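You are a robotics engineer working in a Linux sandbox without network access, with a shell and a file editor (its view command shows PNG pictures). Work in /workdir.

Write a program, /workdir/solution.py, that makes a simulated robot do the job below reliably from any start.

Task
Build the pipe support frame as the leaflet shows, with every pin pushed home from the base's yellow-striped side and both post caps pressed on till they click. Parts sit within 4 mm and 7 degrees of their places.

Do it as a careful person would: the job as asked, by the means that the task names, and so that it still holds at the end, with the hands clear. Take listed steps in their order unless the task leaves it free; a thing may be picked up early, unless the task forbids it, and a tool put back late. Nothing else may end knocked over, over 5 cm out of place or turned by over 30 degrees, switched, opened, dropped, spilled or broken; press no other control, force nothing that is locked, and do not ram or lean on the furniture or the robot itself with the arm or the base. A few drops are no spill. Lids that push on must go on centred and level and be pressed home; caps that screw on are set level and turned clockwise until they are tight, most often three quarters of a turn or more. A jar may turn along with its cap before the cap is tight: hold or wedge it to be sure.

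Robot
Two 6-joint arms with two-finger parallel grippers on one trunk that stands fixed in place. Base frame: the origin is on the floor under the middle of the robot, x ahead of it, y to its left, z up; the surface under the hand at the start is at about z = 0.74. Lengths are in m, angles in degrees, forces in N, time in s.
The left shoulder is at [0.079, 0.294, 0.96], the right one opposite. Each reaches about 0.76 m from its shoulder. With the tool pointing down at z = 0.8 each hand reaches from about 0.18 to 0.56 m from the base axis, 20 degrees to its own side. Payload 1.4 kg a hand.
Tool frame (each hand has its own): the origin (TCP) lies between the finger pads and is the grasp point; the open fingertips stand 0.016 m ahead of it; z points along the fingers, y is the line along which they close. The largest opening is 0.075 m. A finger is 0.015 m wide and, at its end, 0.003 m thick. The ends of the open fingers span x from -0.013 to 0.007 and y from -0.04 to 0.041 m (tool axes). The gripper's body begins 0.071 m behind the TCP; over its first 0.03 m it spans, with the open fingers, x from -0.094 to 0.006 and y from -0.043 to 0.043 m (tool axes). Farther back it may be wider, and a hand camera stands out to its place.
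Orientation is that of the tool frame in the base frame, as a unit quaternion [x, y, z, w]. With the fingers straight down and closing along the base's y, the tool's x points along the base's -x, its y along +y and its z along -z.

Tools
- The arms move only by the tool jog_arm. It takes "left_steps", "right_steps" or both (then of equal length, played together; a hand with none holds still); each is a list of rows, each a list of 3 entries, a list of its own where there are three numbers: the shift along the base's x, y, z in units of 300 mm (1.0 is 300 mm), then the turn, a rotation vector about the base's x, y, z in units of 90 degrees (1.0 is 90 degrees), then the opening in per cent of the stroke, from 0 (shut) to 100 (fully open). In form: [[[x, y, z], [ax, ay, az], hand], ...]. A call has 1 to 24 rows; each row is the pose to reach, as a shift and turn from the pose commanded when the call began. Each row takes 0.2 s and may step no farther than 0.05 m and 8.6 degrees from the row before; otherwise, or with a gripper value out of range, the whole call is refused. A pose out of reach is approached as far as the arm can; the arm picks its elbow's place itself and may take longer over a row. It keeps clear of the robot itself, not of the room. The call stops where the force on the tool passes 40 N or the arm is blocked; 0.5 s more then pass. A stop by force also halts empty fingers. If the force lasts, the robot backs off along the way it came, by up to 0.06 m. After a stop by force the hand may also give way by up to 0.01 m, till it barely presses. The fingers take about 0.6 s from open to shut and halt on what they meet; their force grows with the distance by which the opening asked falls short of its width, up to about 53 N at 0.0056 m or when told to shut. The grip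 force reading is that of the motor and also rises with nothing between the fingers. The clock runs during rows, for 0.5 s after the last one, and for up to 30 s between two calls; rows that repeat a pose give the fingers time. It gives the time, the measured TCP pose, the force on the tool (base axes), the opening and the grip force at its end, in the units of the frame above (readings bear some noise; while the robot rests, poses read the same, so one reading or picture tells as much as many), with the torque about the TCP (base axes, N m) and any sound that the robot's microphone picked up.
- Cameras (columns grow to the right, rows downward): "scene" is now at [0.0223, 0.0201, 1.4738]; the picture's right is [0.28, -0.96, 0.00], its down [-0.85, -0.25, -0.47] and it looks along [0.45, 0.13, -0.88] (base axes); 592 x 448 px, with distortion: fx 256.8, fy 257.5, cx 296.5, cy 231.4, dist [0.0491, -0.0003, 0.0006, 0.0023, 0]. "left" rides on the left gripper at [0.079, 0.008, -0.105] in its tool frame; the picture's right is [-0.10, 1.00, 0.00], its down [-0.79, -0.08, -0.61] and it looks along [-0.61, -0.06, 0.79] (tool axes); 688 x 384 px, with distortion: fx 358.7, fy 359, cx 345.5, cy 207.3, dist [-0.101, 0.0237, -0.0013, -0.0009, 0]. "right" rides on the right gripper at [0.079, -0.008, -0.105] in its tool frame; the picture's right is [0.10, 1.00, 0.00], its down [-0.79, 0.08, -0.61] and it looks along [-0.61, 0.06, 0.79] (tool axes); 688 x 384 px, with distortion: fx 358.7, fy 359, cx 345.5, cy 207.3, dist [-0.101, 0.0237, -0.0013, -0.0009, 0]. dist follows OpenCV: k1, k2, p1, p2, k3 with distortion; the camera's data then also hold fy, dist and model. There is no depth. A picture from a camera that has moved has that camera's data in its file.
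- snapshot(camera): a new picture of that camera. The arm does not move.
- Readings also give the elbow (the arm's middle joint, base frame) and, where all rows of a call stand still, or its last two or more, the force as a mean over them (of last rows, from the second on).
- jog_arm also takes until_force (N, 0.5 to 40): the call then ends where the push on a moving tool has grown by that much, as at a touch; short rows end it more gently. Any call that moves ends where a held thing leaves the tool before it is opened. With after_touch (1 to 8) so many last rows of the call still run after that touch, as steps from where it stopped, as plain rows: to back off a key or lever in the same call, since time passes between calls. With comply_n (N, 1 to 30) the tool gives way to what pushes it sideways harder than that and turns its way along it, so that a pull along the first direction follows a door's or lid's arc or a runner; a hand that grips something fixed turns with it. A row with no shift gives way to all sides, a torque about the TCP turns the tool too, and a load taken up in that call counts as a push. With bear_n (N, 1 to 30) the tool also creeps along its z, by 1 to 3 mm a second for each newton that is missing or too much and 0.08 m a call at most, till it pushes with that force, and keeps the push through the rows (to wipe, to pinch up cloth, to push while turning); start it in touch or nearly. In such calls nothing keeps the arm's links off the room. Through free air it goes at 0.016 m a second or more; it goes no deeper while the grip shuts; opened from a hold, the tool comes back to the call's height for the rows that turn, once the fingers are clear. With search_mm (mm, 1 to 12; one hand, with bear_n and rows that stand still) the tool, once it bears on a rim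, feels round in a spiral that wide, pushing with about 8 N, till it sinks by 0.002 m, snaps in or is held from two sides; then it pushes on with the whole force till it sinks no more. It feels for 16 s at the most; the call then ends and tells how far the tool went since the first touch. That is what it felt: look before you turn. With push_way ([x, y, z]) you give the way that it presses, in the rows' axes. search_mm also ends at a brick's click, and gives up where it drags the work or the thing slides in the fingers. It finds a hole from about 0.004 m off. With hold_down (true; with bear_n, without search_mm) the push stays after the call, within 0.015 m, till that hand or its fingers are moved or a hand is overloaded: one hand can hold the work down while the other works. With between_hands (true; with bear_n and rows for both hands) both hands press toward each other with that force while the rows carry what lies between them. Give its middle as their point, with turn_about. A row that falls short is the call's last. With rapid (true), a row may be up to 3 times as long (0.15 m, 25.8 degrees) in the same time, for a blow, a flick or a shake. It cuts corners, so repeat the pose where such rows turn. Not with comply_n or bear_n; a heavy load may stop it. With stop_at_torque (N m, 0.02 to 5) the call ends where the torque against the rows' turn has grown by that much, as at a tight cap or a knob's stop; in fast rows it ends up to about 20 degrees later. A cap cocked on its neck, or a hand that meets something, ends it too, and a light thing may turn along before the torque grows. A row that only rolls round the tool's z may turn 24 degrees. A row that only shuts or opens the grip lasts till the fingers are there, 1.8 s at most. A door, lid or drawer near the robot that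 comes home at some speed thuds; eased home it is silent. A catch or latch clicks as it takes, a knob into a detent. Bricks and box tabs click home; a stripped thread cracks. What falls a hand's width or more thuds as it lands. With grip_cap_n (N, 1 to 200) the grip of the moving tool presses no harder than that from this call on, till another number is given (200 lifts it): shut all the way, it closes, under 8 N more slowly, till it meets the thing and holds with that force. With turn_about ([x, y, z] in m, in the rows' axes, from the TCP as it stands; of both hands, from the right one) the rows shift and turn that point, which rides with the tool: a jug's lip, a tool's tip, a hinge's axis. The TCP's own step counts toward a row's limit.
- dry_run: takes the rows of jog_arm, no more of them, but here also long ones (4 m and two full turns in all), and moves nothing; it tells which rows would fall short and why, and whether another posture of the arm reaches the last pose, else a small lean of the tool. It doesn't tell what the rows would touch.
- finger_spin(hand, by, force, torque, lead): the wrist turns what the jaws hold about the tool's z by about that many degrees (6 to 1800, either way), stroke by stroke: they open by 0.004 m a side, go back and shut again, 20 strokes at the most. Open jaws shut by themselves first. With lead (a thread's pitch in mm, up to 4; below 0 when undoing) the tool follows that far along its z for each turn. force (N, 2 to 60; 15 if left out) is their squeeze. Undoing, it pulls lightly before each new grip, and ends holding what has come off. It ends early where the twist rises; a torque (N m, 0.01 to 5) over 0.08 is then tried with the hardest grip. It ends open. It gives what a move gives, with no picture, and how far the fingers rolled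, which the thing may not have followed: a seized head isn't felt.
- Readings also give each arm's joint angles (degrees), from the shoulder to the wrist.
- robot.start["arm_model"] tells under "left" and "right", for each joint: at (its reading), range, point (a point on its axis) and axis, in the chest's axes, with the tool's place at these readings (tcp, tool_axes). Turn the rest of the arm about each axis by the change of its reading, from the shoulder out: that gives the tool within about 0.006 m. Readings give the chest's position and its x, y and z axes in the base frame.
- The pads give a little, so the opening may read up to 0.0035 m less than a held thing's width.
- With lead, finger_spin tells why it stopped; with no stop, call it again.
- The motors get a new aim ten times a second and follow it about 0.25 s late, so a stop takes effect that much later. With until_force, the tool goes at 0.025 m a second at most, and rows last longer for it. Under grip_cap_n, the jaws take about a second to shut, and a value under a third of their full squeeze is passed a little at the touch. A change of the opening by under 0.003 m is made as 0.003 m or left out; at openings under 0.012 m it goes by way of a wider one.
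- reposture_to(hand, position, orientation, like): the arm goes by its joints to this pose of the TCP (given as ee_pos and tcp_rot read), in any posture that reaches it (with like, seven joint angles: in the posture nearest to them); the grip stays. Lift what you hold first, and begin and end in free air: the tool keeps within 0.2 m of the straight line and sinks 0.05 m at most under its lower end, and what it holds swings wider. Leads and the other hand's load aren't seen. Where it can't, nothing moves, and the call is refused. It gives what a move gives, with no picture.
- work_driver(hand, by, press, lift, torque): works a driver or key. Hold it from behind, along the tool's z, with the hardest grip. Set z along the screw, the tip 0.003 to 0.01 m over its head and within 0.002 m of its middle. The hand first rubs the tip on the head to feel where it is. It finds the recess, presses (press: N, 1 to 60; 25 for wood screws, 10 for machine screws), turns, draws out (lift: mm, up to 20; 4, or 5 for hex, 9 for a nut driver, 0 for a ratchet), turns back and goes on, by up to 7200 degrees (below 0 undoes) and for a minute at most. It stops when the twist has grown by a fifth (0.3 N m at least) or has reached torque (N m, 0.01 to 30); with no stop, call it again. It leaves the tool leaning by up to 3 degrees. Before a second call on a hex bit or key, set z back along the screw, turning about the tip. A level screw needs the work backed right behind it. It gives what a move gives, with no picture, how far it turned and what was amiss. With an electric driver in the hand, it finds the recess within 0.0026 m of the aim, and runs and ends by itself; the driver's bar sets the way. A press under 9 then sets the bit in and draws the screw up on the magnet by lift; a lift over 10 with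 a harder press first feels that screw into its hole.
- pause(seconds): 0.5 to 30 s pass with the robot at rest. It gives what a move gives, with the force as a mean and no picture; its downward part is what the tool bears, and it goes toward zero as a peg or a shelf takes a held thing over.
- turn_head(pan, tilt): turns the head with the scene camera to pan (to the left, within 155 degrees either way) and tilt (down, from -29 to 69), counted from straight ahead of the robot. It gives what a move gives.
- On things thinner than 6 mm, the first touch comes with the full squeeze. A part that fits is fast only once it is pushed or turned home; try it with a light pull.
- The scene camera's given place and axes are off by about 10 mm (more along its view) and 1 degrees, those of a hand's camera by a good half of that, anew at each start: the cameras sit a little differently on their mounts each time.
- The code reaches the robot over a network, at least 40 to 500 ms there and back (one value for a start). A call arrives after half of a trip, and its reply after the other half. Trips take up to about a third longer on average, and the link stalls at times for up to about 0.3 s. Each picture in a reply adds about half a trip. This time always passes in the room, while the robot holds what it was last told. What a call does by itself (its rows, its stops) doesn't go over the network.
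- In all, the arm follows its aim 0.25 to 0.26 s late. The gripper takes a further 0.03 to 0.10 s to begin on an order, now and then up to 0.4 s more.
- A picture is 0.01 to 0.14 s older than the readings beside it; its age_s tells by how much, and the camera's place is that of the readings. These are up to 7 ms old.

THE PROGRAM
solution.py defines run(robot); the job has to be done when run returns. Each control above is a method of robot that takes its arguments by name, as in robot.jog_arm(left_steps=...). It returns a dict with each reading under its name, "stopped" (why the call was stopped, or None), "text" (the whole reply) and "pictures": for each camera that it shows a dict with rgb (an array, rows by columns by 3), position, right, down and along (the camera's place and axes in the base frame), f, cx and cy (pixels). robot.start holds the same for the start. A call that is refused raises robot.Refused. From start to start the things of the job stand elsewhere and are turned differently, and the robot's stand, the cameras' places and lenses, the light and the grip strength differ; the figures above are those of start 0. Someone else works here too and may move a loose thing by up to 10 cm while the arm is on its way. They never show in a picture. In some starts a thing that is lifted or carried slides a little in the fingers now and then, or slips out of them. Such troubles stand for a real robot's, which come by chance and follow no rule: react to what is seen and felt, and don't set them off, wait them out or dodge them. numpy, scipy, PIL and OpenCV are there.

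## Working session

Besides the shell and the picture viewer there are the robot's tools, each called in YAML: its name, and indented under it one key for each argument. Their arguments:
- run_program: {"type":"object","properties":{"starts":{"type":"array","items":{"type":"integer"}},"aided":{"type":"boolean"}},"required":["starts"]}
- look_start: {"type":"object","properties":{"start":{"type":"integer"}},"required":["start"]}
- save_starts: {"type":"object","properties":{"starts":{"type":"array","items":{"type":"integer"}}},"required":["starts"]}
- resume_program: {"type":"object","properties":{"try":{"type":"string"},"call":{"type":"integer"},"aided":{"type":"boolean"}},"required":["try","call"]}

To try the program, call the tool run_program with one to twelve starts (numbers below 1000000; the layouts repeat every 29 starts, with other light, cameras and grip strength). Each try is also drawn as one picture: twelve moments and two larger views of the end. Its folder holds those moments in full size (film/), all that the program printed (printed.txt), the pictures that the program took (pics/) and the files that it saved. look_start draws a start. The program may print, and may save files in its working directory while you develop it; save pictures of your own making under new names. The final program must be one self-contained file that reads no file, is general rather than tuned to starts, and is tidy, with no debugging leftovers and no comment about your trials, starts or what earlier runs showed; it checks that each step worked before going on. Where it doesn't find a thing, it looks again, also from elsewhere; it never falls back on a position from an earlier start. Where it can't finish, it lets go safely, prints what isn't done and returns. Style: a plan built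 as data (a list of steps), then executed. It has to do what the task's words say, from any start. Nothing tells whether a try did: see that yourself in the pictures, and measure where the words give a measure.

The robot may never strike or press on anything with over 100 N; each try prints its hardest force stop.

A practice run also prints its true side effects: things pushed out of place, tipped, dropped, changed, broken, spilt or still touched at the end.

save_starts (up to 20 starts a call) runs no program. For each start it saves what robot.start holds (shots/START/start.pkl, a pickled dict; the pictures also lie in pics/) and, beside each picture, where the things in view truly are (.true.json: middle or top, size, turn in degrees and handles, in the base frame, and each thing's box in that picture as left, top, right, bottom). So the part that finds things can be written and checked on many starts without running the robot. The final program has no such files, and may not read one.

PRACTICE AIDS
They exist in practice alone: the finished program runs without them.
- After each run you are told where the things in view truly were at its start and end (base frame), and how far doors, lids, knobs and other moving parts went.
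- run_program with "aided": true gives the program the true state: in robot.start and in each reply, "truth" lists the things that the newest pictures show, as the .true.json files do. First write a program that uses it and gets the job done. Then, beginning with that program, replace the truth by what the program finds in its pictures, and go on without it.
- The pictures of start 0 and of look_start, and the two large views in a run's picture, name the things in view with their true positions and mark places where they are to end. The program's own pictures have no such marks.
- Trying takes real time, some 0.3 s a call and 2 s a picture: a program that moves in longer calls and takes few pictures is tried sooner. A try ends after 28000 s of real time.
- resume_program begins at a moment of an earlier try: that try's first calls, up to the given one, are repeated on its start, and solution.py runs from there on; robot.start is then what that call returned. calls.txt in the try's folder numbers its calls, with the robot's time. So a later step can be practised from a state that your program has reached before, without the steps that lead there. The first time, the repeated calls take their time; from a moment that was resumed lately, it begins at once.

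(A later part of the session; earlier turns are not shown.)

```bash
cd /workdir; cat src/78_build.py src/85_plan.py
```

```text
# ---------------------------------------------------------------- building the frame

@dataclass
class Fitting:
    """How a kind of part goes into its place. Lengths are in mm."""
    noses: list         # the points that go in first
    sure: float         # the doubt about them that will do for a try
    pitch: float        # between the spots that are tried when they miss
    enough: float       # how far short of home the part may be let go
    home: float         # how far short of home it may seem to be
    seated: np.ndarray  # how it may lie in its place
    forces: tuple       # the presses (N) that are tried in turn to bring it home


FITTINGS = {
    "post": Fitting([(0, 0, 0)], 1.3, 4, 7, 2.5, spread((0.7, 0.7, 2), (0.8, 0.8, 1.5)), (4, 8)),
    "pin": Fitting([(PIN_TIP, 0, 0)], 0.8, 3, 12, 1.5, spread((3, 0.7, 0.7), (0.1, 1.5, 1.5)), (4, 8, 12)),
    "bar": Fitting([(-POST_X, 0, 0), (POST_X, 0, 0)], 0.5, 1.5, 7, 2, spread((1, 1, 2), (2, 0.7, 0.5)), (4, 8)),
    "cradle": Fitting([(0, 0, 0)], 0.8, 3, 6, 2, spread((1.5, 1, 2), (2, 1, 2)), (4, 8)),
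    "cap": Fitting([(0, 0, 0)], 0.6, 1.8, 5.5, 3, spread((1, 1, 2), (2, 2, 2)), (30, 34, 36)),
}
SHOVED = spread((1.5, 1.5, 0.01), (0.01, 0.01, 0.7))
ROCKED = spread((0.2, 0.2, 0.01), (0.3, 0.3, 0.3))
SITES = [(x, y, skew) for x in (0.445, 0.46, 0.43) for y, skew in ((0.03, 8), (0, 8), (0.045, 0), (-0.03, 8), (0.02, 18))]
EASY = 20
AROUND = [radius * np.array([np.cos(a * DEG), np.sin(a * DEG)])
          for radius, first in ((1, 0), (1.75, 30)) for a in first + np.array([0, 180, 60, 240, 120, 300])]


class Builder(Handler):
    def __init__(self, bench, slots):
        super().__init__(bench)
        self.slots = slots

    @property
    def base(self):
        return self.bench.of_kind("base")[0]

    def goal(self, slot):
        """Where the slot truly is, going by the parts that lead to it."""
        place = slot.place
        leaders = [self.belief.means[leader.part] for leader in slot.led_by]
        if len(leaders) == 1:
            place = leaders[0] @ inverse(slot.led_by[0].place) @ place
        elif leaders:
            left, right = (apply(leader, POST_LENGTH * MM * EZ) for leader in leaders)
            turn = np.arctan2(*(right - left)[1::-1])
            place = pose((*(left + right)[:2] / 2, place[2, 3]), EZ * turn)
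        return self.bench.place(self.base) @ place

    def way(self, slot):
        return self.bench.place(self.base)[:3, :3] @ slot.way

    def leaders(self, slot):
        return [leader.part for leader in slot.led_by] or [self.base]

    # ------------------------------------------------------------ getting ready

    def ease(self, place):
        """What the hardest places would cost the hands with the base standing at place; inf if one is out of reach."""
        loose = [thing for thing in self.bench.things if thing.loose]
        standing, total = [(place, self.base.shape.bulk)], 0
        if self.bench.gap_to_fixtures(self.base, place) < 0.01:
            return np.inf
        for slot in self.slots:
            goal, grips = place @ slot.place, GRIPS[slot.kind]
            if slot.kind != "cap" and np.isfinite(total):
                obstacles = self.bench.obstacles(but=[self.base, *loose], more=standing)
                total += min((put_costs(arm, grips, goal @ grips.twins, place[:3, :3] @ slot.way, slot.travel, obstacles,
                                        grips.costs < 1.8) + grips.costs[:, None]).min() for arm in self.bench.arms)
            standing.append((goal, SHAPES[slot.kind].bulk))
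        return total

    def choose_site(self):
        """The pose (x, y, yaw) in which the frame is best built: the base's own, if that will do."""
        place = self.bench.place(self.base)
        here = np.array([*place[:2, 3], heading(place)])
        if abs(wrap(here[2] + 90)) < 30 and self.ease(place) < EASY:
            return here
        middle = np.mean([self.bench.place(rack)[1, 3] for rack in self.bench.of_kind("rack")])
        side, rated = np.sign(middle), []
        for x, y, skew in SITES:
            site = np.array([x, middle + side * y, -90 - side * skew])
            rated.append((self.ease(flat_pose(*site)), site))
            if rated[-1][0] < EASY:
                break
        cost, site = min(rated, key=lambda pair: pair[0])
        if np.isinf(cost):
            raise Setback("there is no room to build")
        return site

    def set_up_base(self):
        """Brings the base's striped side round to the robot, with free room about it."""
        site = self.choose_site()
        mover, self.work_area = Mover(self.bench, self.base), [(flat_pose(*site), WORK_AREA)]
        hauls = mover.plan(site) if gap(self.bench.place(self.base), flat_pose(*site))[0] > MM else []
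        if hauls:
            self.clear(mover.swept(hauls))
        for haul in hauls:
            mover.haul(haul)
        distance, angle = gap(self.bench.place(self.base), flat_pose(*site))
        if distance > 0.012 or angle > 5:
            raise Setback("the base hasn't reached its place")

    # ------------------------------------------------------------ bringing a part

    def costs_at(self, slot, but):
        """What each arm's holds cost if they are to bring a part into the slot, by hold and twin."""
        grips = GRIPS[slot.kind]
        return {arm: put_costs(arm, grips, self.goal(slot) @ grips.twins, self.way(slot), slot.travel,
                               self.bench.obstacles(arm, but, arms=False), grips.every) for arm in self.bench.arms}

    def best_grasp(self, slot, parts, costs, but=()):
        later = {arm: cost.min(axis=1) for arm, cost in costs.items()}
        grasps = filter(None, (self.choose(part, later, but=but) for part in parts))
        return min(grasps, key=lambda g: g.cost + 3 * gap(self.bench.place(g.part), self.goal(slot))[0], default=None)

    def room_for(self, slot, arm, hold, costs):
        """The boxes that the hand and its load pass through at the slot."""
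        grips = GRIPS[slot.kind]
        goal = self.goal(slot) @ grips.twins[costs[arm][hold].argmin()]
        tools = put_sweeps(goal[None], self.way(slot), slot.travel, grips.holds[[hold]])[0, 0]
        return arm.swept(tools) + [(tool @ inverse(grips.holds[hold]), SHAPES[slot.kind].bulk) for tool in tools]

    def fetch(self, slot):
        """Takes up a part for the slot; gives the arm that holds it. If need be it makes room, or lays the part anew."""
        for _ in range(6):
            parts = [part for part in self.bench.of_kind(slot.kind) if part.loose]
            if not parts:
                raise Setback(f"no {slot.kind} is to be seen")
            costs = self.costs_at(slot, parts)
            if grasp := self.best_grasp(slot, parts, costs):
                self.take(grasp)
                return grasp.arm
            others = [part for part in self.bench.things if part.loose and part.kind != slot.kind]
            ideal = self.costs_at(slot, parts + others)
            if grasp := self.best_grasp(slot, parts, ideal, others):
                room = self.room_for(slot, grasp.arm, grasp.hold, ideal) + grasp.arm.swept(self.approach(grasp))
                self.clear(room, parts)
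            else:
                self.lay_anew(parts, {arm: cost.min(axis=1) for arm, cost in ideal.items()})
        raise Setback(f"no {slot.kind} can be taken")

    def tool_for(self, arm, slot, twin, short):
        """The tool's pose with its load short of home by so many m."""
        return pose(-self.way(slot) * short) @ self.goal(slot) @ twin @ inverse(self.belief.means[arm.load])

    def best_twin(self, arm, slot):
        twins, hold = GRIPS[slot.kind].twins, inverse(self.belief.means[arm.load])
        sweeps = put_sweeps(self.goal(slot) @ twins, self.way(slot), slot.travel, hold[None])[0]
        cost = arm.rate(sweeps, self.bench.obstacles(arm, arms=False), arm.width + 8, least=0)
        if np.isinf(cost.min()):
            raise Setback(f"the {slot.kind} sits badly in the fingers")
        return twins[(cost + 0.3 * np.abs(sweeps[:, 0, 2, 1])).argmin()]

    # ------------------------------------------------------------ putting it in

    def misfits(self, arm, slot):
        """For each nose of the load, the guess of how it stands to the nearest part that it is to meet."""
        found = []
        for nose in FITTINGS[slot.kind].noses:
            here = self.bench.guess(arm.load) @ pose(np.array(nose) * MM)
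            leader = min(self.leaders(slot), key=lambda part: gap(self.bench.place(part), here.mean)[0])
            there = self.bench.guess(leader)
            found.append((there @ (inverse(there.mean) @ here.mean)).inverse() @ here)
        return found

    def doubts_at_mouth(self, arm, slot):
        across = np.eye(6)
        along = self.bench.place(arm.load)[:3, :3].T @ self.way(slot)
        across[:3, :3] -= 0.7 * np.outer(along, along)
        return [size_of(across @ self.belief.doubt(guess) @ across.T) for guess in self.misfits(arm, slot)]

    def watch(self, eyes, arm, slot):
        """A look at the load and at what it is to meet; gives whether the load sits as it did."""
        pictures = [self.bench.snap(eye) for eye in eyes]
        for picture in pictures:
            for thing in dict.fromkeys([self.base, *self.leaders(slot)]):
                self.bench.measure(picture, thing)
        return self.check_load(arm, pictures)

    def line_up(self, arm, slot, twin, wary):
        """Holds the load just before the slot's mouth, with the other hand's camera helping where need be."""
        helper, fitting = self.bench.other(arm), FITTINGS[slot.kind]
        wary |= not self.watch([arm], arm, slot)
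        arm.settle(self.tool_for(arm, slot, twin, slot.travel + 9 * MM), 1.5)
        wary |= not self.watch([arm], arm, slot)
        for _ in range(2):
            doubts = self.doubts_at_mouth(arm, slot)
            if max(doubts) < fitting.sure * MM and not wary:
                break
            point = apply(self.bench.place(arm.load), np.array(fitting.noses[np.argmax(doubts)]) * MM)
            later = arm.bodies(arm.solve(self.tool_for(arm, slot, twin, 0)))
            view = self.bench.best_view(helper, point, [arm.load, *self.leaders(slot)], self.misfits(arm, slot), later)
            if view is None:
                break
            helper.opening = STROKE
            helper.travel(view)
            wary = not self.watch([helper, arm], arm, slot)

    def feed(self, arm, slot):
        """Slides the load in, and tries a little aside or aslant where it is held up; gives how far short it stays."""
        fitting, way = FITTINGS[slot.kind], self.way(slot)
        twin = self.best_twin(arm, slot)
        arm.travel(self.tool_for(arm, slot, twin, slot.travel + HOVER))
        across = np.linalg.svd(way[None])[2][1:]
        mouth = slot.travel - np.arange(-0.5, 10, 2.5) * MM
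        marks = np.r_[mouth[mouth > 0], beads(max(mouth[-1], 0), 0, 0.007)[1:], -np.arange(2, 8, 2) * MM]
        asides, slants, aside, slant = iter(AROUND), itertools.cycle(AROUND), np.zeros(2), np.zeros(2)
        for attempt in range(len(AROUND) + 2):
            self.line_up(arm, slot, twin, attempt > 0)
            noses = apply(self.belief.means[arm.load], np.array(fitting.noses) * MM)
            pivot = pose(apply(self.tool_for(arm, slot, twin, slot.travel), noses.mean(axis=0)))
            change = pivot @ pose(aside @ across * fitting.pitch * MM, slant @ across * 2.5 * DEG) @ inverse(pivot)
            goal, along = change @ self.tool_for(arm, slot, twin, 0), change[:3, :3] @ way
            arm.run_up(goal, along, slot.travel + 2.5 * MM)
            arm.retreat = pose(-along * (slot.travel + HOVER)) @ goal
            short = arm.probe(goal, along, marks, noses)
            if short < fitting.enough * MM:
                return short
            arm.back_out()
            self.loosen_load(arm, GRIPPED)
            for leader in slot.led_by:
                self.belief.loosen(leader.part, ROCKED)
            if attempt and short > slot.travel - 0.014:
                aside = next(asides)
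            elif attempt:
                slant = next(slants)
        raise Setback(f"the {slot.kind} doesn't go in")

    def mount(self, slot):
        """Fills a slot and makes sure that the part is home."""
        if not slot.part:
            arm = self.fetch(slot)
            self.bench.clicked = False
            short = self.feed(arm, slot)
            self.bench.other(arm).park()
            arm.set_grip(arm.width + 9)
            slot.part, arm.retreat = arm.load, None
            place = inverse(self.bench.place(self.base)) @ self.goal(slot)
            self.bench.put(slot.part, self.base, pose(-slot.way * max(short, 0)) @ place, FITTINGS[slot.kind].seated)
            self.belief.loosen(self.base, SHOVED)
            arm.withdraw()
        self.secure(slot)

    # ------------------------------------------------------------ making sure

    def inspect(self, slot):
        """Looks at the part in a slot; gives how far it is short of home, aside (both in mm), and turned (degrees)."""
        part, seated = slot.part, FITTINGS[slot.kind].seated
        point = self.bench.place(part)[:3, 3] + (0.12 * EZ if slot.kind == "post" else 0)
        near, far = sorted(self.bench.arms, key=lambda arm: np.linalg.norm(arm.tool[:3, 3] - point))
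        for arm in (near, near, far, near):
            self.bench.other(arm).park()
            view = self.bench.best_view(arm, point, [part, self.base, *self.leaders(slot)], [self.belief[part]])
            if view is not None:
                arm.opening = STROKE
                arm.travel(view)
                if self.bench.look(arm, part, 6 * seated, dict.fromkeys([self.base, *self.leaders(slot)])):
                    off = step_between(self.goal(slot), self.bench.place(part))
                    way = slot.place[:3, :3].T @ slot.way
                    return -off[:3] @ way / MM, np.linalg.norm(np.cross(off[:3], way)) / MM, np.linalg.norm(off[3:]) / DEG
        raise Setback(f"the {slot.name} isn't to be seen")

    def press(self, slot, force):
        """Pushes a part towards home with the fingertips, no harder than force."""
        part, pushes, way = slot.part, PUSHES[slot.kind], self.way(slot)
        place = self.bench.place(part)
        short = max((self.goal(slot) - place)[:3, 3] @ way, 0)
        homes = pose(way * short) @ place @ pushes.twins
        options = []
        for arm in self.bench.arms:
            costs = put_costs(arm, pushes, homes, way, short + 5 * MM, self.bench.obstacles(arm, [part], arms=False), pushes.every)
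            costs += pushes.costs[:, None] + np.linalg.norm(arm.tool[:3, 3] - place[:3, 3])
            options.append((costs.min(), arm, *np.unravel_index(costs.argmin(), costs.shape)))
        cost, arm, hold, twin = min(options, key=lambda option: option[0])
        if np.isinf(cost):
            raise Setback(f"no finger reaches the {slot.name}")
        goal = homes[twin] @ pushes.holds[hold]
        self.bench.other(arm).park()
        arm.set_grip(pushes.widths[hold])
        arm.travel(pose(-way * (short + 5 * MM + HOVER)) @ goal)
        arm.retreat = arm.tool
        arm.run_up(goal, way, short + 5 * MM)
        short = arm.probe(goal, way, np.arange(short + 2 * MM, -0.012, -2.5 * MM), [FINGERTIP])
        touch = pose(-way * short) @ goal
        for push in np.arange(4, 1.8 * force, 4):
            felt = arm.push(arm.lean(touch, apply(touch, FINGERTIP), push * way), way)
            if self.bench.clicked or min(push, felt) >= force or gap(arm.tool, touch)[0] > (4 + 0.35 * push) * MM:
                break
        arm.swing(arm.solve(touch), touching=True, rows=3)
        arm.back_out()
        self.bench.put(part, self.base, inverse(self.bench.place(self.base)) @ pose(-way * max(short, 0)) @ self.goal(slot),
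                       FITTINGS[slot.kind].seated)
        self.belief.loosen(self.base, SHOVED)

    def secure(self, slot):
        """Inspects a part and presses it till it is home; one that sits wrong is left to be taken up again."""
        for force in (*FITTINGS[slot.kind].forces, None):
            short, aside, turned = self.inspect(slot)
            if slot.kind in ("cradle", "cap") and not self.bench.clicked and (aside > 2.8 or turned > 6 or short > 7):
                self.bench.put(slot.part, None, self.bench.place(slot.part), spread(1, 1))
                slot.part = None
                raise Setback(f"the {slot.name} sits askew")
            if short < (FITTINGS[slot.kind].home if force else 3) and turned < 6 and (self.bench.clicked or slot.kind != "cap"):
                return
            if force:
                self.press(slot, force)
        raise Setback(f"the {slot.name} isn't home")

    def let_go(self):
        """Frees both hands, puts down what they hold, and parks them."""
        for arm in self.bench.arms:
            if arm.load and arm.width < 8:
                self.bench.lose(arm.load)
            if not arm.load and arm.opening < arm.width:
                arm.set_grip(arm.width + 12)
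            if arm.retreat is not None:
                arm.back_out()
        for arm in sorted(self.bench.arms, key=lambda arm: bool(arm.load)):
            if arm.load:
                self.unload(arm)
            if not arm.parked:
                arm.withdraw()
                arm.park()


# ---------------------------------------------------------------- the plan

@dataclass
class Step:
    name: str
    action: object
    recovery: tuple     # what is done before each new try
    tries: int = 5


def make_plan(builder, surveyor):
    afresh = builder.let_go, surveyor.look_round
    return [Step("find the parts", surveyor.first_look, ()),
            Step("calibrate the arms", surveyor.calibrate, (builder.let_go, surveyor.first_look)),
            Step("look at each part from close by", surveyor.look_closer, afresh),
            Step("set the base up with its striped side to the robot", builder.set_up_base, afresh, 8),
            *(Step(f"fit the {slot.name}", partial(builder.mount, slot), afresh) for slot in builder.slots),
            *(Step(f"check the {slot.name}", partial(builder.mount, slot), afresh) for slot in builder.slots
              if slot.kind in ("pin", "cradle")),
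            Step("clear the hands", builder.let_go, ())]


def attempt(step, setbacks):
    """Carries a step out, starting afresh after each setback; gives whether it is done."""
    for count in range(step.tries):
        try:
            for action in (*(step.recovery if count else ()), step.action):
                action()
            return True
        except setbacks as why:
            print(f"{step.name}: {why}")
    return False


def run(robot):
    bench = Bench(robot)
    plan, setbacks = make_plan(Builder(bench, leaflet_slots()), Surveyor(bench)), (Setback, robot.Refused)
    for index, step in enumerate(plan):
        if not attempt(step, setbacks):
            attempt(plan[-1], setbacks)
            print("Not done: " + "; ".join(step.name for step in plan[index:]))
            return
    print("The frame is built.")
```

```bash
cd /workdir; cat src/50_arm.py src/60_grips.py
```

```text
# ---------------------------------------------------------------- an arm

class Setback(Exception):
    """A step didn't go as planned; it may be tried again."""


WOBBLE = spread(0.6, 0.1)
MARGIN = 0.025
HELD_UP = 8
FORBIDDEN = Obstacles([(np.eye(4), TRUNK)])


class Arm:
    """One arm. Its poses are true ones: the belief holds the flaws by which its readings differ.

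    The joints trail their command, so they are commanded past the posture that is wanted, by `trim`.
    """

    def __init__(self, bench, name, side):
        self.bench, self.belief, self.name, self.side = bench, bench.belief, name, side
        rest = rest_frames(side)
        self.links = np.array([rest[0], *(inverse(rest[:-1]) @ rest[1:])])
        self.limbs = [(joint, apply(inverse(rest[joint]) @ shift(y=0.3 * side), beads(a, b, 0.7 * radius) * MM), radius * MM)
                      for joint, a, b, radius in LIMBS]
        self.reading = self.joints = self.command = self.width = self.load = self.retreat = None
        self.trim, self.trail = np.zeros(6), np.zeros((0, 6))
        self.opening = STROKE
        self.parking = shift(0.16, 0.5 * side, 1.0) @ tool_turn(60 * side, 10)
        self.belief.set((self, 0), np.eye(4), spread(14, (1, 1, 0.6)))
        for joint, offset in enumerate((0.7, 0.7, 3.5, 3, 3), start=1):
            self.belief.set((self, joint), np.eye(4), spread(0.6, (0.1, 0.1, offset)))
        self.belief.set((self, "wobble"), np.eye(4), WOBBLE)
        self.belief.set((self, "camera"), MOUNTS[name], spread((3.5, 3.5, 7), 0.6))

    def take_in(self, reply):
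        self.reading = pose(reply[self.name + "_ee_pos"], Rotation.from_quat(reply[self.name + "_tcp_rot"]).as_matrix())
        self.width = reply[self.name + "_width"] / MM
        before, self.joints = self.joints, joints_for(self.side, self.reading[None])[0]
        if before is not None:
            self.belief.fade((self, "wobble"), np.exp(-np.linalg.norm(self.joints - before) / 15), WOBBLE)

    def guess(self):
        """The tool's pose."""
        guess = self.belief.fixed(np.eye(4))
        for joint, angle in enumerate(self.joints - REST):
            guess = guess @ self.links[joint] @ self.belief[self, joint] @ spin(EZ, angle)
        return guess @ self.belief[self, "wobble"] @ self.links[6]

    def camera(self):
        return self.guess() @ self.belief[self, "camera"]

    def frames(self, joints):
        means = self.belief.means
        flawed = [self.links[joint] @ means[self, joint] for joint in range(6)]
        return chain(flawed + [means[self, "wobble"] @ self.links[6]], joints)

    @property
    def tool(self):
        return self.frames(self.joints)[0, 6]

    def readings(self, joints):
        return chain(self.links, joints)[:, 6]

    def solve(self, tools):
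        """The joint readings at which the tool truly takes these poses."""
        shape, tools = tools.shape[:-2], tools.reshape(-1, 4, 4)
        joints = joints_for(self.side, tools)
        for _ in range(5):
            joints = joints_for(self.side, self.readings(joints) @ inverse(self.frames(joints)[:, 6]) @ tools)
        return joints.reshape(*shape, 6)

    def clouds(self, joints, opening=None, laden=True):
        """The arm, its hand and its load at these postures, as Obstacles.room takes them."""
        frames = self.frames(joints)
        clouds = [(frames[:, joint], points, radius) for joint, points, radius in self.limbs]
        clouds.append((frames[:, 6], hand_skin(self.width if opening is None else opening), 0))
        if self.load and laden:
            clouds.append((frames[:, 6] @ self.belief.means[self.load], self.load.shape.skin, 0))
        return clouds

    def room(self, obstacles, joints, opening=None, laden=True):
        """The free room round the arm at these postures. Its controller keeps the camera off the robot, as read."""
        joint, points, radius = self.limbs[-1]
        as_read = FORBIDDEN.room([(chain(self.links, joints)[:, joint], points, radius)])
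        return np.minimum(obstacles.room(self.clouds(joints, opening, laden)), np.where(as_read > 0, 5 * as_read + 3 * MM, as_read))

    def bodies(self, joints=None):
        """The arm and its hand as boxes, as Obstacles takes them."""
        frames = self.frames(self.joints if joints is None else joints)[0]
        bodies = [(frames[6], hand_shape(round(self.width)).bulk)]
        for joint, points, radius in self.limbs:
            along = points[-1] - points[0]
            turn = Rotation.align_vectors([along], [EZ])[0].as_matrix()
            bulk = [(-radius, radius), (-radius, radius), (-radius, np.linalg.norm(along) + radius)]
            bodies.append((frames[joint] @ pose(points[0], turn), np.array([bulk])))
        return bodies

    def swept(self, tools):
        """The boxes that the arm and its hand take up at some tool poses."""
        return [body for joints in self.solve(tools) for body in self.bodies(joints)]

    def rate(self, sweeps, obstacles, opening=None, least=2.5 * MM, ample=10 * MM, laden=False):
        """What each of some runs of tool poses costs in nearness to obstacles and joint limits; inf if it can't be."""
        joints = joints_for(self.side, sweeps.reshape(-1, 4, 4)).reshape(*sweeps.shape[:2], 6)
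        likely = joint_slack(joints).min(axis=1) > -12
        if likely.any():
            joints[likely] = self.solve(sweeps[likely])
        slack = joint_slack(joints).min(axis=1)
        cost, reached = np.full(len(sweeps), np.inf), slack > 3
        if reached.any():
            room = self.room(obstacles, joints[reached].reshape(-1, 6), opening, laden)
            room = room.reshape(reached.sum(), -1).min(axis=1)
            tight = np.clip((ample - room) / (ample - least), 0, None)
            cost[reached] = np.where(room > least, 3 * tight ** 2 + np.clip(1.5 - slack[reached] / 8, 0, None) ** 2, np.inf)
        return cost

    def rows(self, postures):
        """jog_arm's rows that lead through these postures."""
        start, readings = self.readings(self.command)[0], self.readings(postures + self.trim)
        turns = Rotation.from_matrix(readings[:, :3, :3] @ start[:3, :3].T).as_rotvec() / (90 * DEG)
        moves = (readings[:, :3, 3] - start[:3, 3]) / 0.3
        return [[move.tolist(), turn.tolist(), 100 * self.opening / STROKE] for move, turn in zip(moves, turns)]

    @property
    def wanted(self):
        return self.command - self.trim

    def take_up_lag(self, free):
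        """Trims the command by the joints' lag. In free air, more lag than friction makes is put down to the controller."""
        lag = self.command - self.joints
        self.trim = np.clip(lag, -FREE_LAG, FREE_LAG)
        if free:
            self.trim = np.where(np.abs(lag) > FREE_LAG, 0.3 * self.trim, lag)
            self.command = self.joints + self.trim

    def swing(self, goal, touching=False, rows=1):
        """Straight in joint angles to a posture."""
        for count in itertools.count(rows):
            postures = np.linspace(self.wanted, goal, count + 1)
            path = self.readings(postures)
            if all(distance < 0.03 and angle < 6.5 for distance, angle in map(gap, path, path[1:])):
                return self.bench.jog({self: postures[1:]}, touching)

    def glide(self, goal, pace=10, touching=False):
        """In a straight line to a pose, at pace mm a row."""
        postures = self.solve(line_between(self.frames(self.wanted)[0, 6], goal, pace, 4))
        if joint_slack(postures[-1]) < min(0.5, joint_slack(self.joints)):
            raise Setback(f"the {self.name} hand can't reach")
        return self.bench.jog({self: postures}, touching)

    def torques(self, posture, point, force):
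        axes = self.frames(posture)[0, :6]
        return np.cross(axes[:, :3, 2], point - axes[:, :3, 3]) @ force

    def push(self, reply, way):
        """The force (N) with which the hand pushes along `way`, as a reply reads."""
        return -np.dot(reply[self.name + "_wrist_force"], way)

    def lean(self, tool, point, force):
        """Bears on what the hand touches at point with a force (N), so that the joints' give leaves the tool's pose."""
        posture = self.solve(tool)
        return self.swing(posture + self.torques(posture, point, force) / STIFFNESS, touching=True, rows=3)

    def settle(self, goal, within=0.6):
        """Glides to a pose again and again till the joints' friction lets the tool rest within so many mm."""
        for _ in range(6):
            distance, angle = gap(self.tool, goal)
            if distance < within * MM and angle < 0.7 * within:
                break
            self.glide(goal)

    def short_of(self, goal, way, points):
        """How far the hindmost of some points (tool axes) lies short of its place with the tool at goal."""
        return ((apply(goal, points) - apply(self.tool, points)) @ way).max()

    def run_up(self, goal, way, short):
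        """Comes along `way` in small steps till it is short of goal by so much, and tries again till it is dead on line."""
        for _ in range(3):
            for back in (7, 4.5, 2, 0):
                mark = pose(-way * (short + back * MM)) @ goal
                self.glide(mark, 4)
            if np.linalg.norm(np.cross((mark - self.tool)[:3, 3], way)) < 0.6 * MM:
                break

    def probe(self, goal, way, marks, points):
        """Goes along `way` through marks (m short of goal) till something holds it up; gives how far short it stays."""
        levers = self.torques(self.joints, self.tool[:3, 3], way)
        lag = np.clip(HELD_UP * (levers ** 2 / STIFFNESS).sum() * DEG, 2 * MM, 4 * MM)
        for mark in marks:
            push = self.push(self.glide(pose(-way * mark) @ goal, 4, touching=True), way)
            short = self.short_of(goal, way, points)
            if short - mark > lag or push > 2 * HELD_UP and short - mark > MM:
                self.glide(pose(-way * (short - lag / 3)) @ goal, 4, touching=True)
                break
        return short

    def back_out(self):
        """Goes straight back to where the hand was last free."""
        goal, self.retreat = self.retreat, None
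        self.glide(goal, 6, touching=True)

    def travel(self, goal, more=()):
        """To a pose, on a way that keeps clear of everything known, and of more boxes."""
        ends = np.array([self.joints, self.solve(goal)])
        if joint_slack(ends[1]) < 1:
            raise Setback(f"the {self.name} hand can't reach")
        obstacles = self.bench.obstacles(self, more=more)
        rooms = self.room(obstacles, ends)
        if rooms[1] < -3 * MM:
            raise Setback(f"the {self.name} hand has no room")
        tools = np.array([self.tool, goal])
        raised = [shift(z=up) @ tool @ shift(z=-back) @ spin(EY, -pitch) for tool in tools
                  for up in (0, 0.04, 0.1, 0.16) for back in (0, 0.05, 0.1) for pitch in (0, 25)]
        trails = [way_out(end, partial(self.room, obstacles), self.bench.rng) for end in ends]
        hints = np.vstack([self.solve(np.array(raised)), self.solve(self.parking)[None], *trails, self.trail[-30:]])
        for margin in self.bench.caution * MARGIN * np.array([1, 0.6, 0.35, 0.2, 0.2, 0.15]):
            def spare(joints):
                away = np.linalg.norm((joints[:, None] - ends) * LEVERS, axis=2)
                needed = np.minimum(rooms - 0.3 * np.abs(rooms) - 0.5 * MM + 4 * margin * away, margin).min(axis=1)
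                return self.room(obstacles, joints) - needed

            route = find_route(*ends, hints, spare, self.bench.rng)
            if route is not None:
                self.trail = np.vstack([self.trail, ends[0], route])
                for corner in route:
                    self.swing(corner)
                    self.take_up_lag(free=True)
                    if gap(self.tool, self.frames(corner)[0, 6])[0] > 0.015:
                        raise Setback(f"the {self.name} hand stops short")
                return
        raise Setback(f"the {self.name} hand finds no free way")

    @property
    def parked(self):
        return gap(self.tool, self.parking)[0] < 0.03

    def park(self):
        """Takes the hand out of the other's way and out of the scene camera's view of the table."""
        if not self.parked:
            self.travel(self.parking)

    def withdraw(self):
        """Backs the hand straight off whatever lies between or before its fingers."""
        obstacles = self.bench.obstacles(self)
        for length in (0.06, 0.04, 0.02):
            sweeps = ways_out(self.tool[None], length)[0, :, 1:]
            cost = self.rate(sweeps, obstacles, least=-4 * MM, ample=20 * MM, laden=True)
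            if np.isfinite(cost.min()):
                self.glide(sweeps[cost.argmin(), -1])
                return

    def set_grip(self, opening, touching=False):
        self.opening = min(opening, STROKE)
        self.swing(self.wanted, touching, rows=4)


def ways_out(tools, length):
    """For each tool pose, three straight runs away from it: backwards, upwards and between the two."""
    back = -tools[:, None, :3, 2]
    ways = unit(back + np.array([0, 1, 100])[:, None] * EZ)
    return shifts(ways[:, :, None] * np.array([0, 0.25, 0.55, 1])[:, None] * length) @ tools[:, None, None]


# ---------------------------------------------------------------- ways to hold the parts, and their places

PAD = np.array([-1, 0, 6]) * MM
FINGERTIP = np.array([1, 0, 16]) * MM


class Grips:
    """The ways to hold or push a kind of part: the tool's poses in its axes, its widths there (mm) and their costs.

    Each way comes from a spot (point in mm, turn of the jaws, width, cost) and a lean about the line
    along which the jaws close. The twins are the turns that leave the part looking the same.
    """

    def __init__(self, spots, leans, best_lean, twins, cants=(0,), contact=PAD):
        ways = [(pose(np.array(point) * MM) @ tool_turn(turn, lean) @ pose(-contact), width,
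                 cost + min(((abs(lean) - best_lean) / 50) ** 2, 2)) for point, turn, width, cost in spots for lean in leans]
        self.holds, self.widths, self.costs = map(np.array, zip(*ways))
        self.twins, self.cants = np.array(twins), np.array(cants)
        self.every = np.ones(len(ways), bool)


def turns_about(axis, count):
    return [spin(axis, 360 * i / count) for i in range(count)]


CANTS = 0, -9, 9, -18, 18
ALL_ROUND = *range(-165, -60, 15), *range(-60, 61, 10), *range(75, 181, 15)
GRIPS = {
    "post": Grips([((0, 0, z), 0, 30, cost) for z, cost in ((168, 0), (148, 0), (117, 0.2), (85, 0.5))],
                  ALL_ROUND, 20, turns_about(EZ, 4), CANTS),
    "bar": Grips([((x, 0, 18), 0, 30, (x / 35) ** 2) for x in (-58, -40, -30, -15, 15, 30, 40, 58)],
                 range(-40, 41, 8), 0, turns_about(EZ, 2), CANTS),
    "pin": Grips([((-33, 0, 5), 0, 18, 0), ((-36, 0, 5), 0, 18, 0.5), ((-34, 0, 7.5), 0, 18, 1), ((-30, 0, 7.5), 180, 18, 1)],
                 (-30, -20, -10, 0, 10, *range(20, 51, 5)), 35, turns_about(EX, 36)),
    "cradle": Grips([((0, 0, 20), 0, 39, 0), ((0, 0, 27), 90, 44, 0.3)], ALL_ROUND, 10, turns_about(EZ, 2), CANTS),
    "cap": Grips([((0, 0, 18), 0, 36, 0)], ALL_ROUND, 10, turns_about(EZ, 4), CANTS),
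}
PUSHES = {
    "post": Grips([((0, 0, POST_LENGTH), 0, 24, 0)], range(-20, 21, 10), 0, turns_about(EZ, 4), contact=FINGERTIP),
    "bar": Grips([((x, 0, BAR_HEIGHT), 0, 12, abs(x) / 10) for x in (-30, -15, 15, 30)], range(-30, 31, 10), 0,
                 turns_about(EZ, 2), contact=FINGERTIP),
    "pin": Grips([((-PIN_TIP - 2, 0, 0), 0, 0, 0)], range(30, 76, 5), 55, turns_about(EX, 36), contact=FINGERTIP),
    "cradle": Grips([((0, 0, 22), 0, 0, 0)], range(-30, 31, 10), 0, turns_about(EZ, 4), contact=FINGERTIP),
    "cap": Grips([((0, 0, CAP_HEIGHT), 0, 0, 0)], range(-20, 21, 5), 0, turns_about(EZ, 24), contact=FINGERTIP),
}
# How each kind can lie on the table; the first is the one from which it is built in.
RESTS = {
    "post": [np.eye(4), shift(-0.095, 0, 0.015) @ spin(EY, 90)],
    "bar": [np.eye(4), shift(0, 0.015, 0.02) @ spin(EX, 90)],
    "pin": [shift(z=0.0069) @ spin(EY, 5.6)],
    "cradle": [np.eye(4), shift(z=0.03) @ spin(EX, 180), shift(0, 0.015, 0.0195) @ spin(EX, 90),
               shift(-0.015, 0, 0.022) @ spin(EY, 90)],
    "cap": [np.eye(4), shift(z=0.023) @ spin(EX, 180), shift(-0.012, 0, 0.018) @ spin(EY, 90)],
}


@dataclass(eq=False)
class Slot:
    """A part's place in the base's axes. It slides in by `travel` (m) along `way`, led by the parts in `led_by`."""
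    name: str
    kind: str
    place: np.ndarray
    way: np.ndarray
    travel: float
    led_by: tuple = ()
    part: Thing = None


def post_slot(side):
    return Slot(f"{SIDES[side]} post", "post", shift(side * POST_X * MM, 0, PLATE * MM), -EZ, (SOCKET_TOP - PLATE) * MM)


def pin_slot(post, hole):
    in_socket = PLATE + hole < SOCKET_TOP
    face = SOCKET_HALF if in_socket else POST_HALF
    place = post.place @ shift(0, (-face - PIN_SHOULDER) * MM, hole * MM) @ spin(EZ, 90)
    return Slot(f"pin at {hole} mm in the {post.name}", "pin", place, EY, (PIN_TIP - PIN_SHOULDER) * MM,
                () if in_socket else (post,))


def bar_slot(name, posts, hole):
    return Slot(f"{name} crossbar", "bar", shift(z=(PLATE + hole + HOLE) * MM), -EZ, (POST_LENGTH - hole - HOLE) * MM, posts)


def cradle_slot(bar):
    place = bar.place @ shift(z=(BAR_HEIGHT - CRADLE_LEGS) * MM)
    return Slot(f"cradle on the {bar.name}", "cradle", place, -EZ, CRADLE_LEGS * MM, (bar,))


def cap_slot(post):
    place = post.place @ shift(z=(POST_LENGTH - CAP_PLUG) * MM)
    return Slot(f"cap on the {post.name}", "cap", place, -EZ, CAP_PLUG * MM, (post,))


SIDES = {-1: "left", 1: "right"}


def leaflet_slots():
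    """The places in the order in which the leaflet fills them."""
    posts = tuple(post_slot(side) for side in SIDES)
    lower, upper = (bar_slot(name, posts, hole) for name, hole in zip(("lower", "upper"), RINGED_HOLES))
    return [*posts,
            *(pin_slot(post, POST_HOLES[0]) for post in posts),
            *(pin_slot(post, RINGED_HOLES[0]) for post in posts),
            lower,
            cradle_slot(lower),
            *(pin_slot(post, RINGED_HOLES[1]) for post in posts),
            upper,
            cradle_slot(upper),
            *(cap_slot(post) for post in posts)]


HOVER = 0.012
PLAY = 14


def by_width(grips, chosen, rate):
    """Costs for the chosen ways to hold, rated in groups of one width; inf for the others."""
    costs = None
    for width in np.unique(grips.widths[chosen]):
        group = np.flatnonzero(chosen & (grips.widths == width))
        found = rate(grips.holds[group], width)
        costs = np.full((len(chosen), *found.shape[1:]), np.inf) if costs is None else costs
        costs[group] = found
    return costs


def pick_sweeps(place, holds, grips):
    """Tool poses up from a part at place, by hold, twin, cant, way out and distance."""
    tools = place @ grips.twins @ holds[:, None]
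    axes = unit(np.cross(tools[..., :3, 1], EZ))
    turns = Rotation.from_rotvec((axes[:, :, None] * grips.cants[:, None] * DEG).reshape(-1, 3)).as_matrix()
    canted = np.repeat(tools[:, :, None], len(grips.cants), axis=2).reshape(-1, 4, 4) @ pose(PAD)
    canted[:, :3, :3] = turns @ canted[:, :3, :3]
    return ways_out(canted @ pose(-PAD), 0.05).reshape(*tools.shape[:2], len(grips.cants), 3, 4, 4, 4)


def pick_costs(arm, grips, place, obstacles, chosen):
    """What it costs to take a part from place, by hold, twin, cant and way in."""
    def rate(holds, width):
        sweeps = pick_sweeps(place, holds, grips)
        cost = np.full(sweeps.shape[:4], np.inf)
        jaws = sweeps[:, :, 0, 0, 0, 2, :3]
        live = (np.abs(jaws[..., 1]) < (0.3 if len(grips.twins) > 4 else 0.72)) & (jaws[..., 2] < 0.1)
        if live.any():
            cost[live] = arm.rate(sweeps[live].reshape(-1, 4, 4, 4), obstacles, width + PLAY).reshape(-1, *cost.shape[2:])
        return cost + (8 * jaws[..., 1, None, None]) ** 2 + (grips.cants[:, None] / 9.0) ** 2

    return by_width(grips, chosen, rate)


def put_sweeps(goals, way, travel, holds):
    """Tool poses from a part's goals back out of its place, by hold, goal and distance."""
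    backs = shifts(-way * np.r_[np.linspace(0, travel, 2 + int(travel / 0.03)), travel + HOVER][:, None])
    return backs @ (goals @ holds[:, None])[:, :, None]


def put_costs(arm, grips, goals, way, travel, obstacles, chosen):
    """What it costs to bring a part to each of some goals, by hold and goal."""
    def rate(holds, width):
        sweeps = put_sweeps(goals, way, travel, holds)
        return arm.rate(sweeps.reshape(-1, *sweeps.shape[2:]), obstacles, width + 8).reshape(sweeps.shape[:2])

    return by_width(grips, chosen, rate)
```

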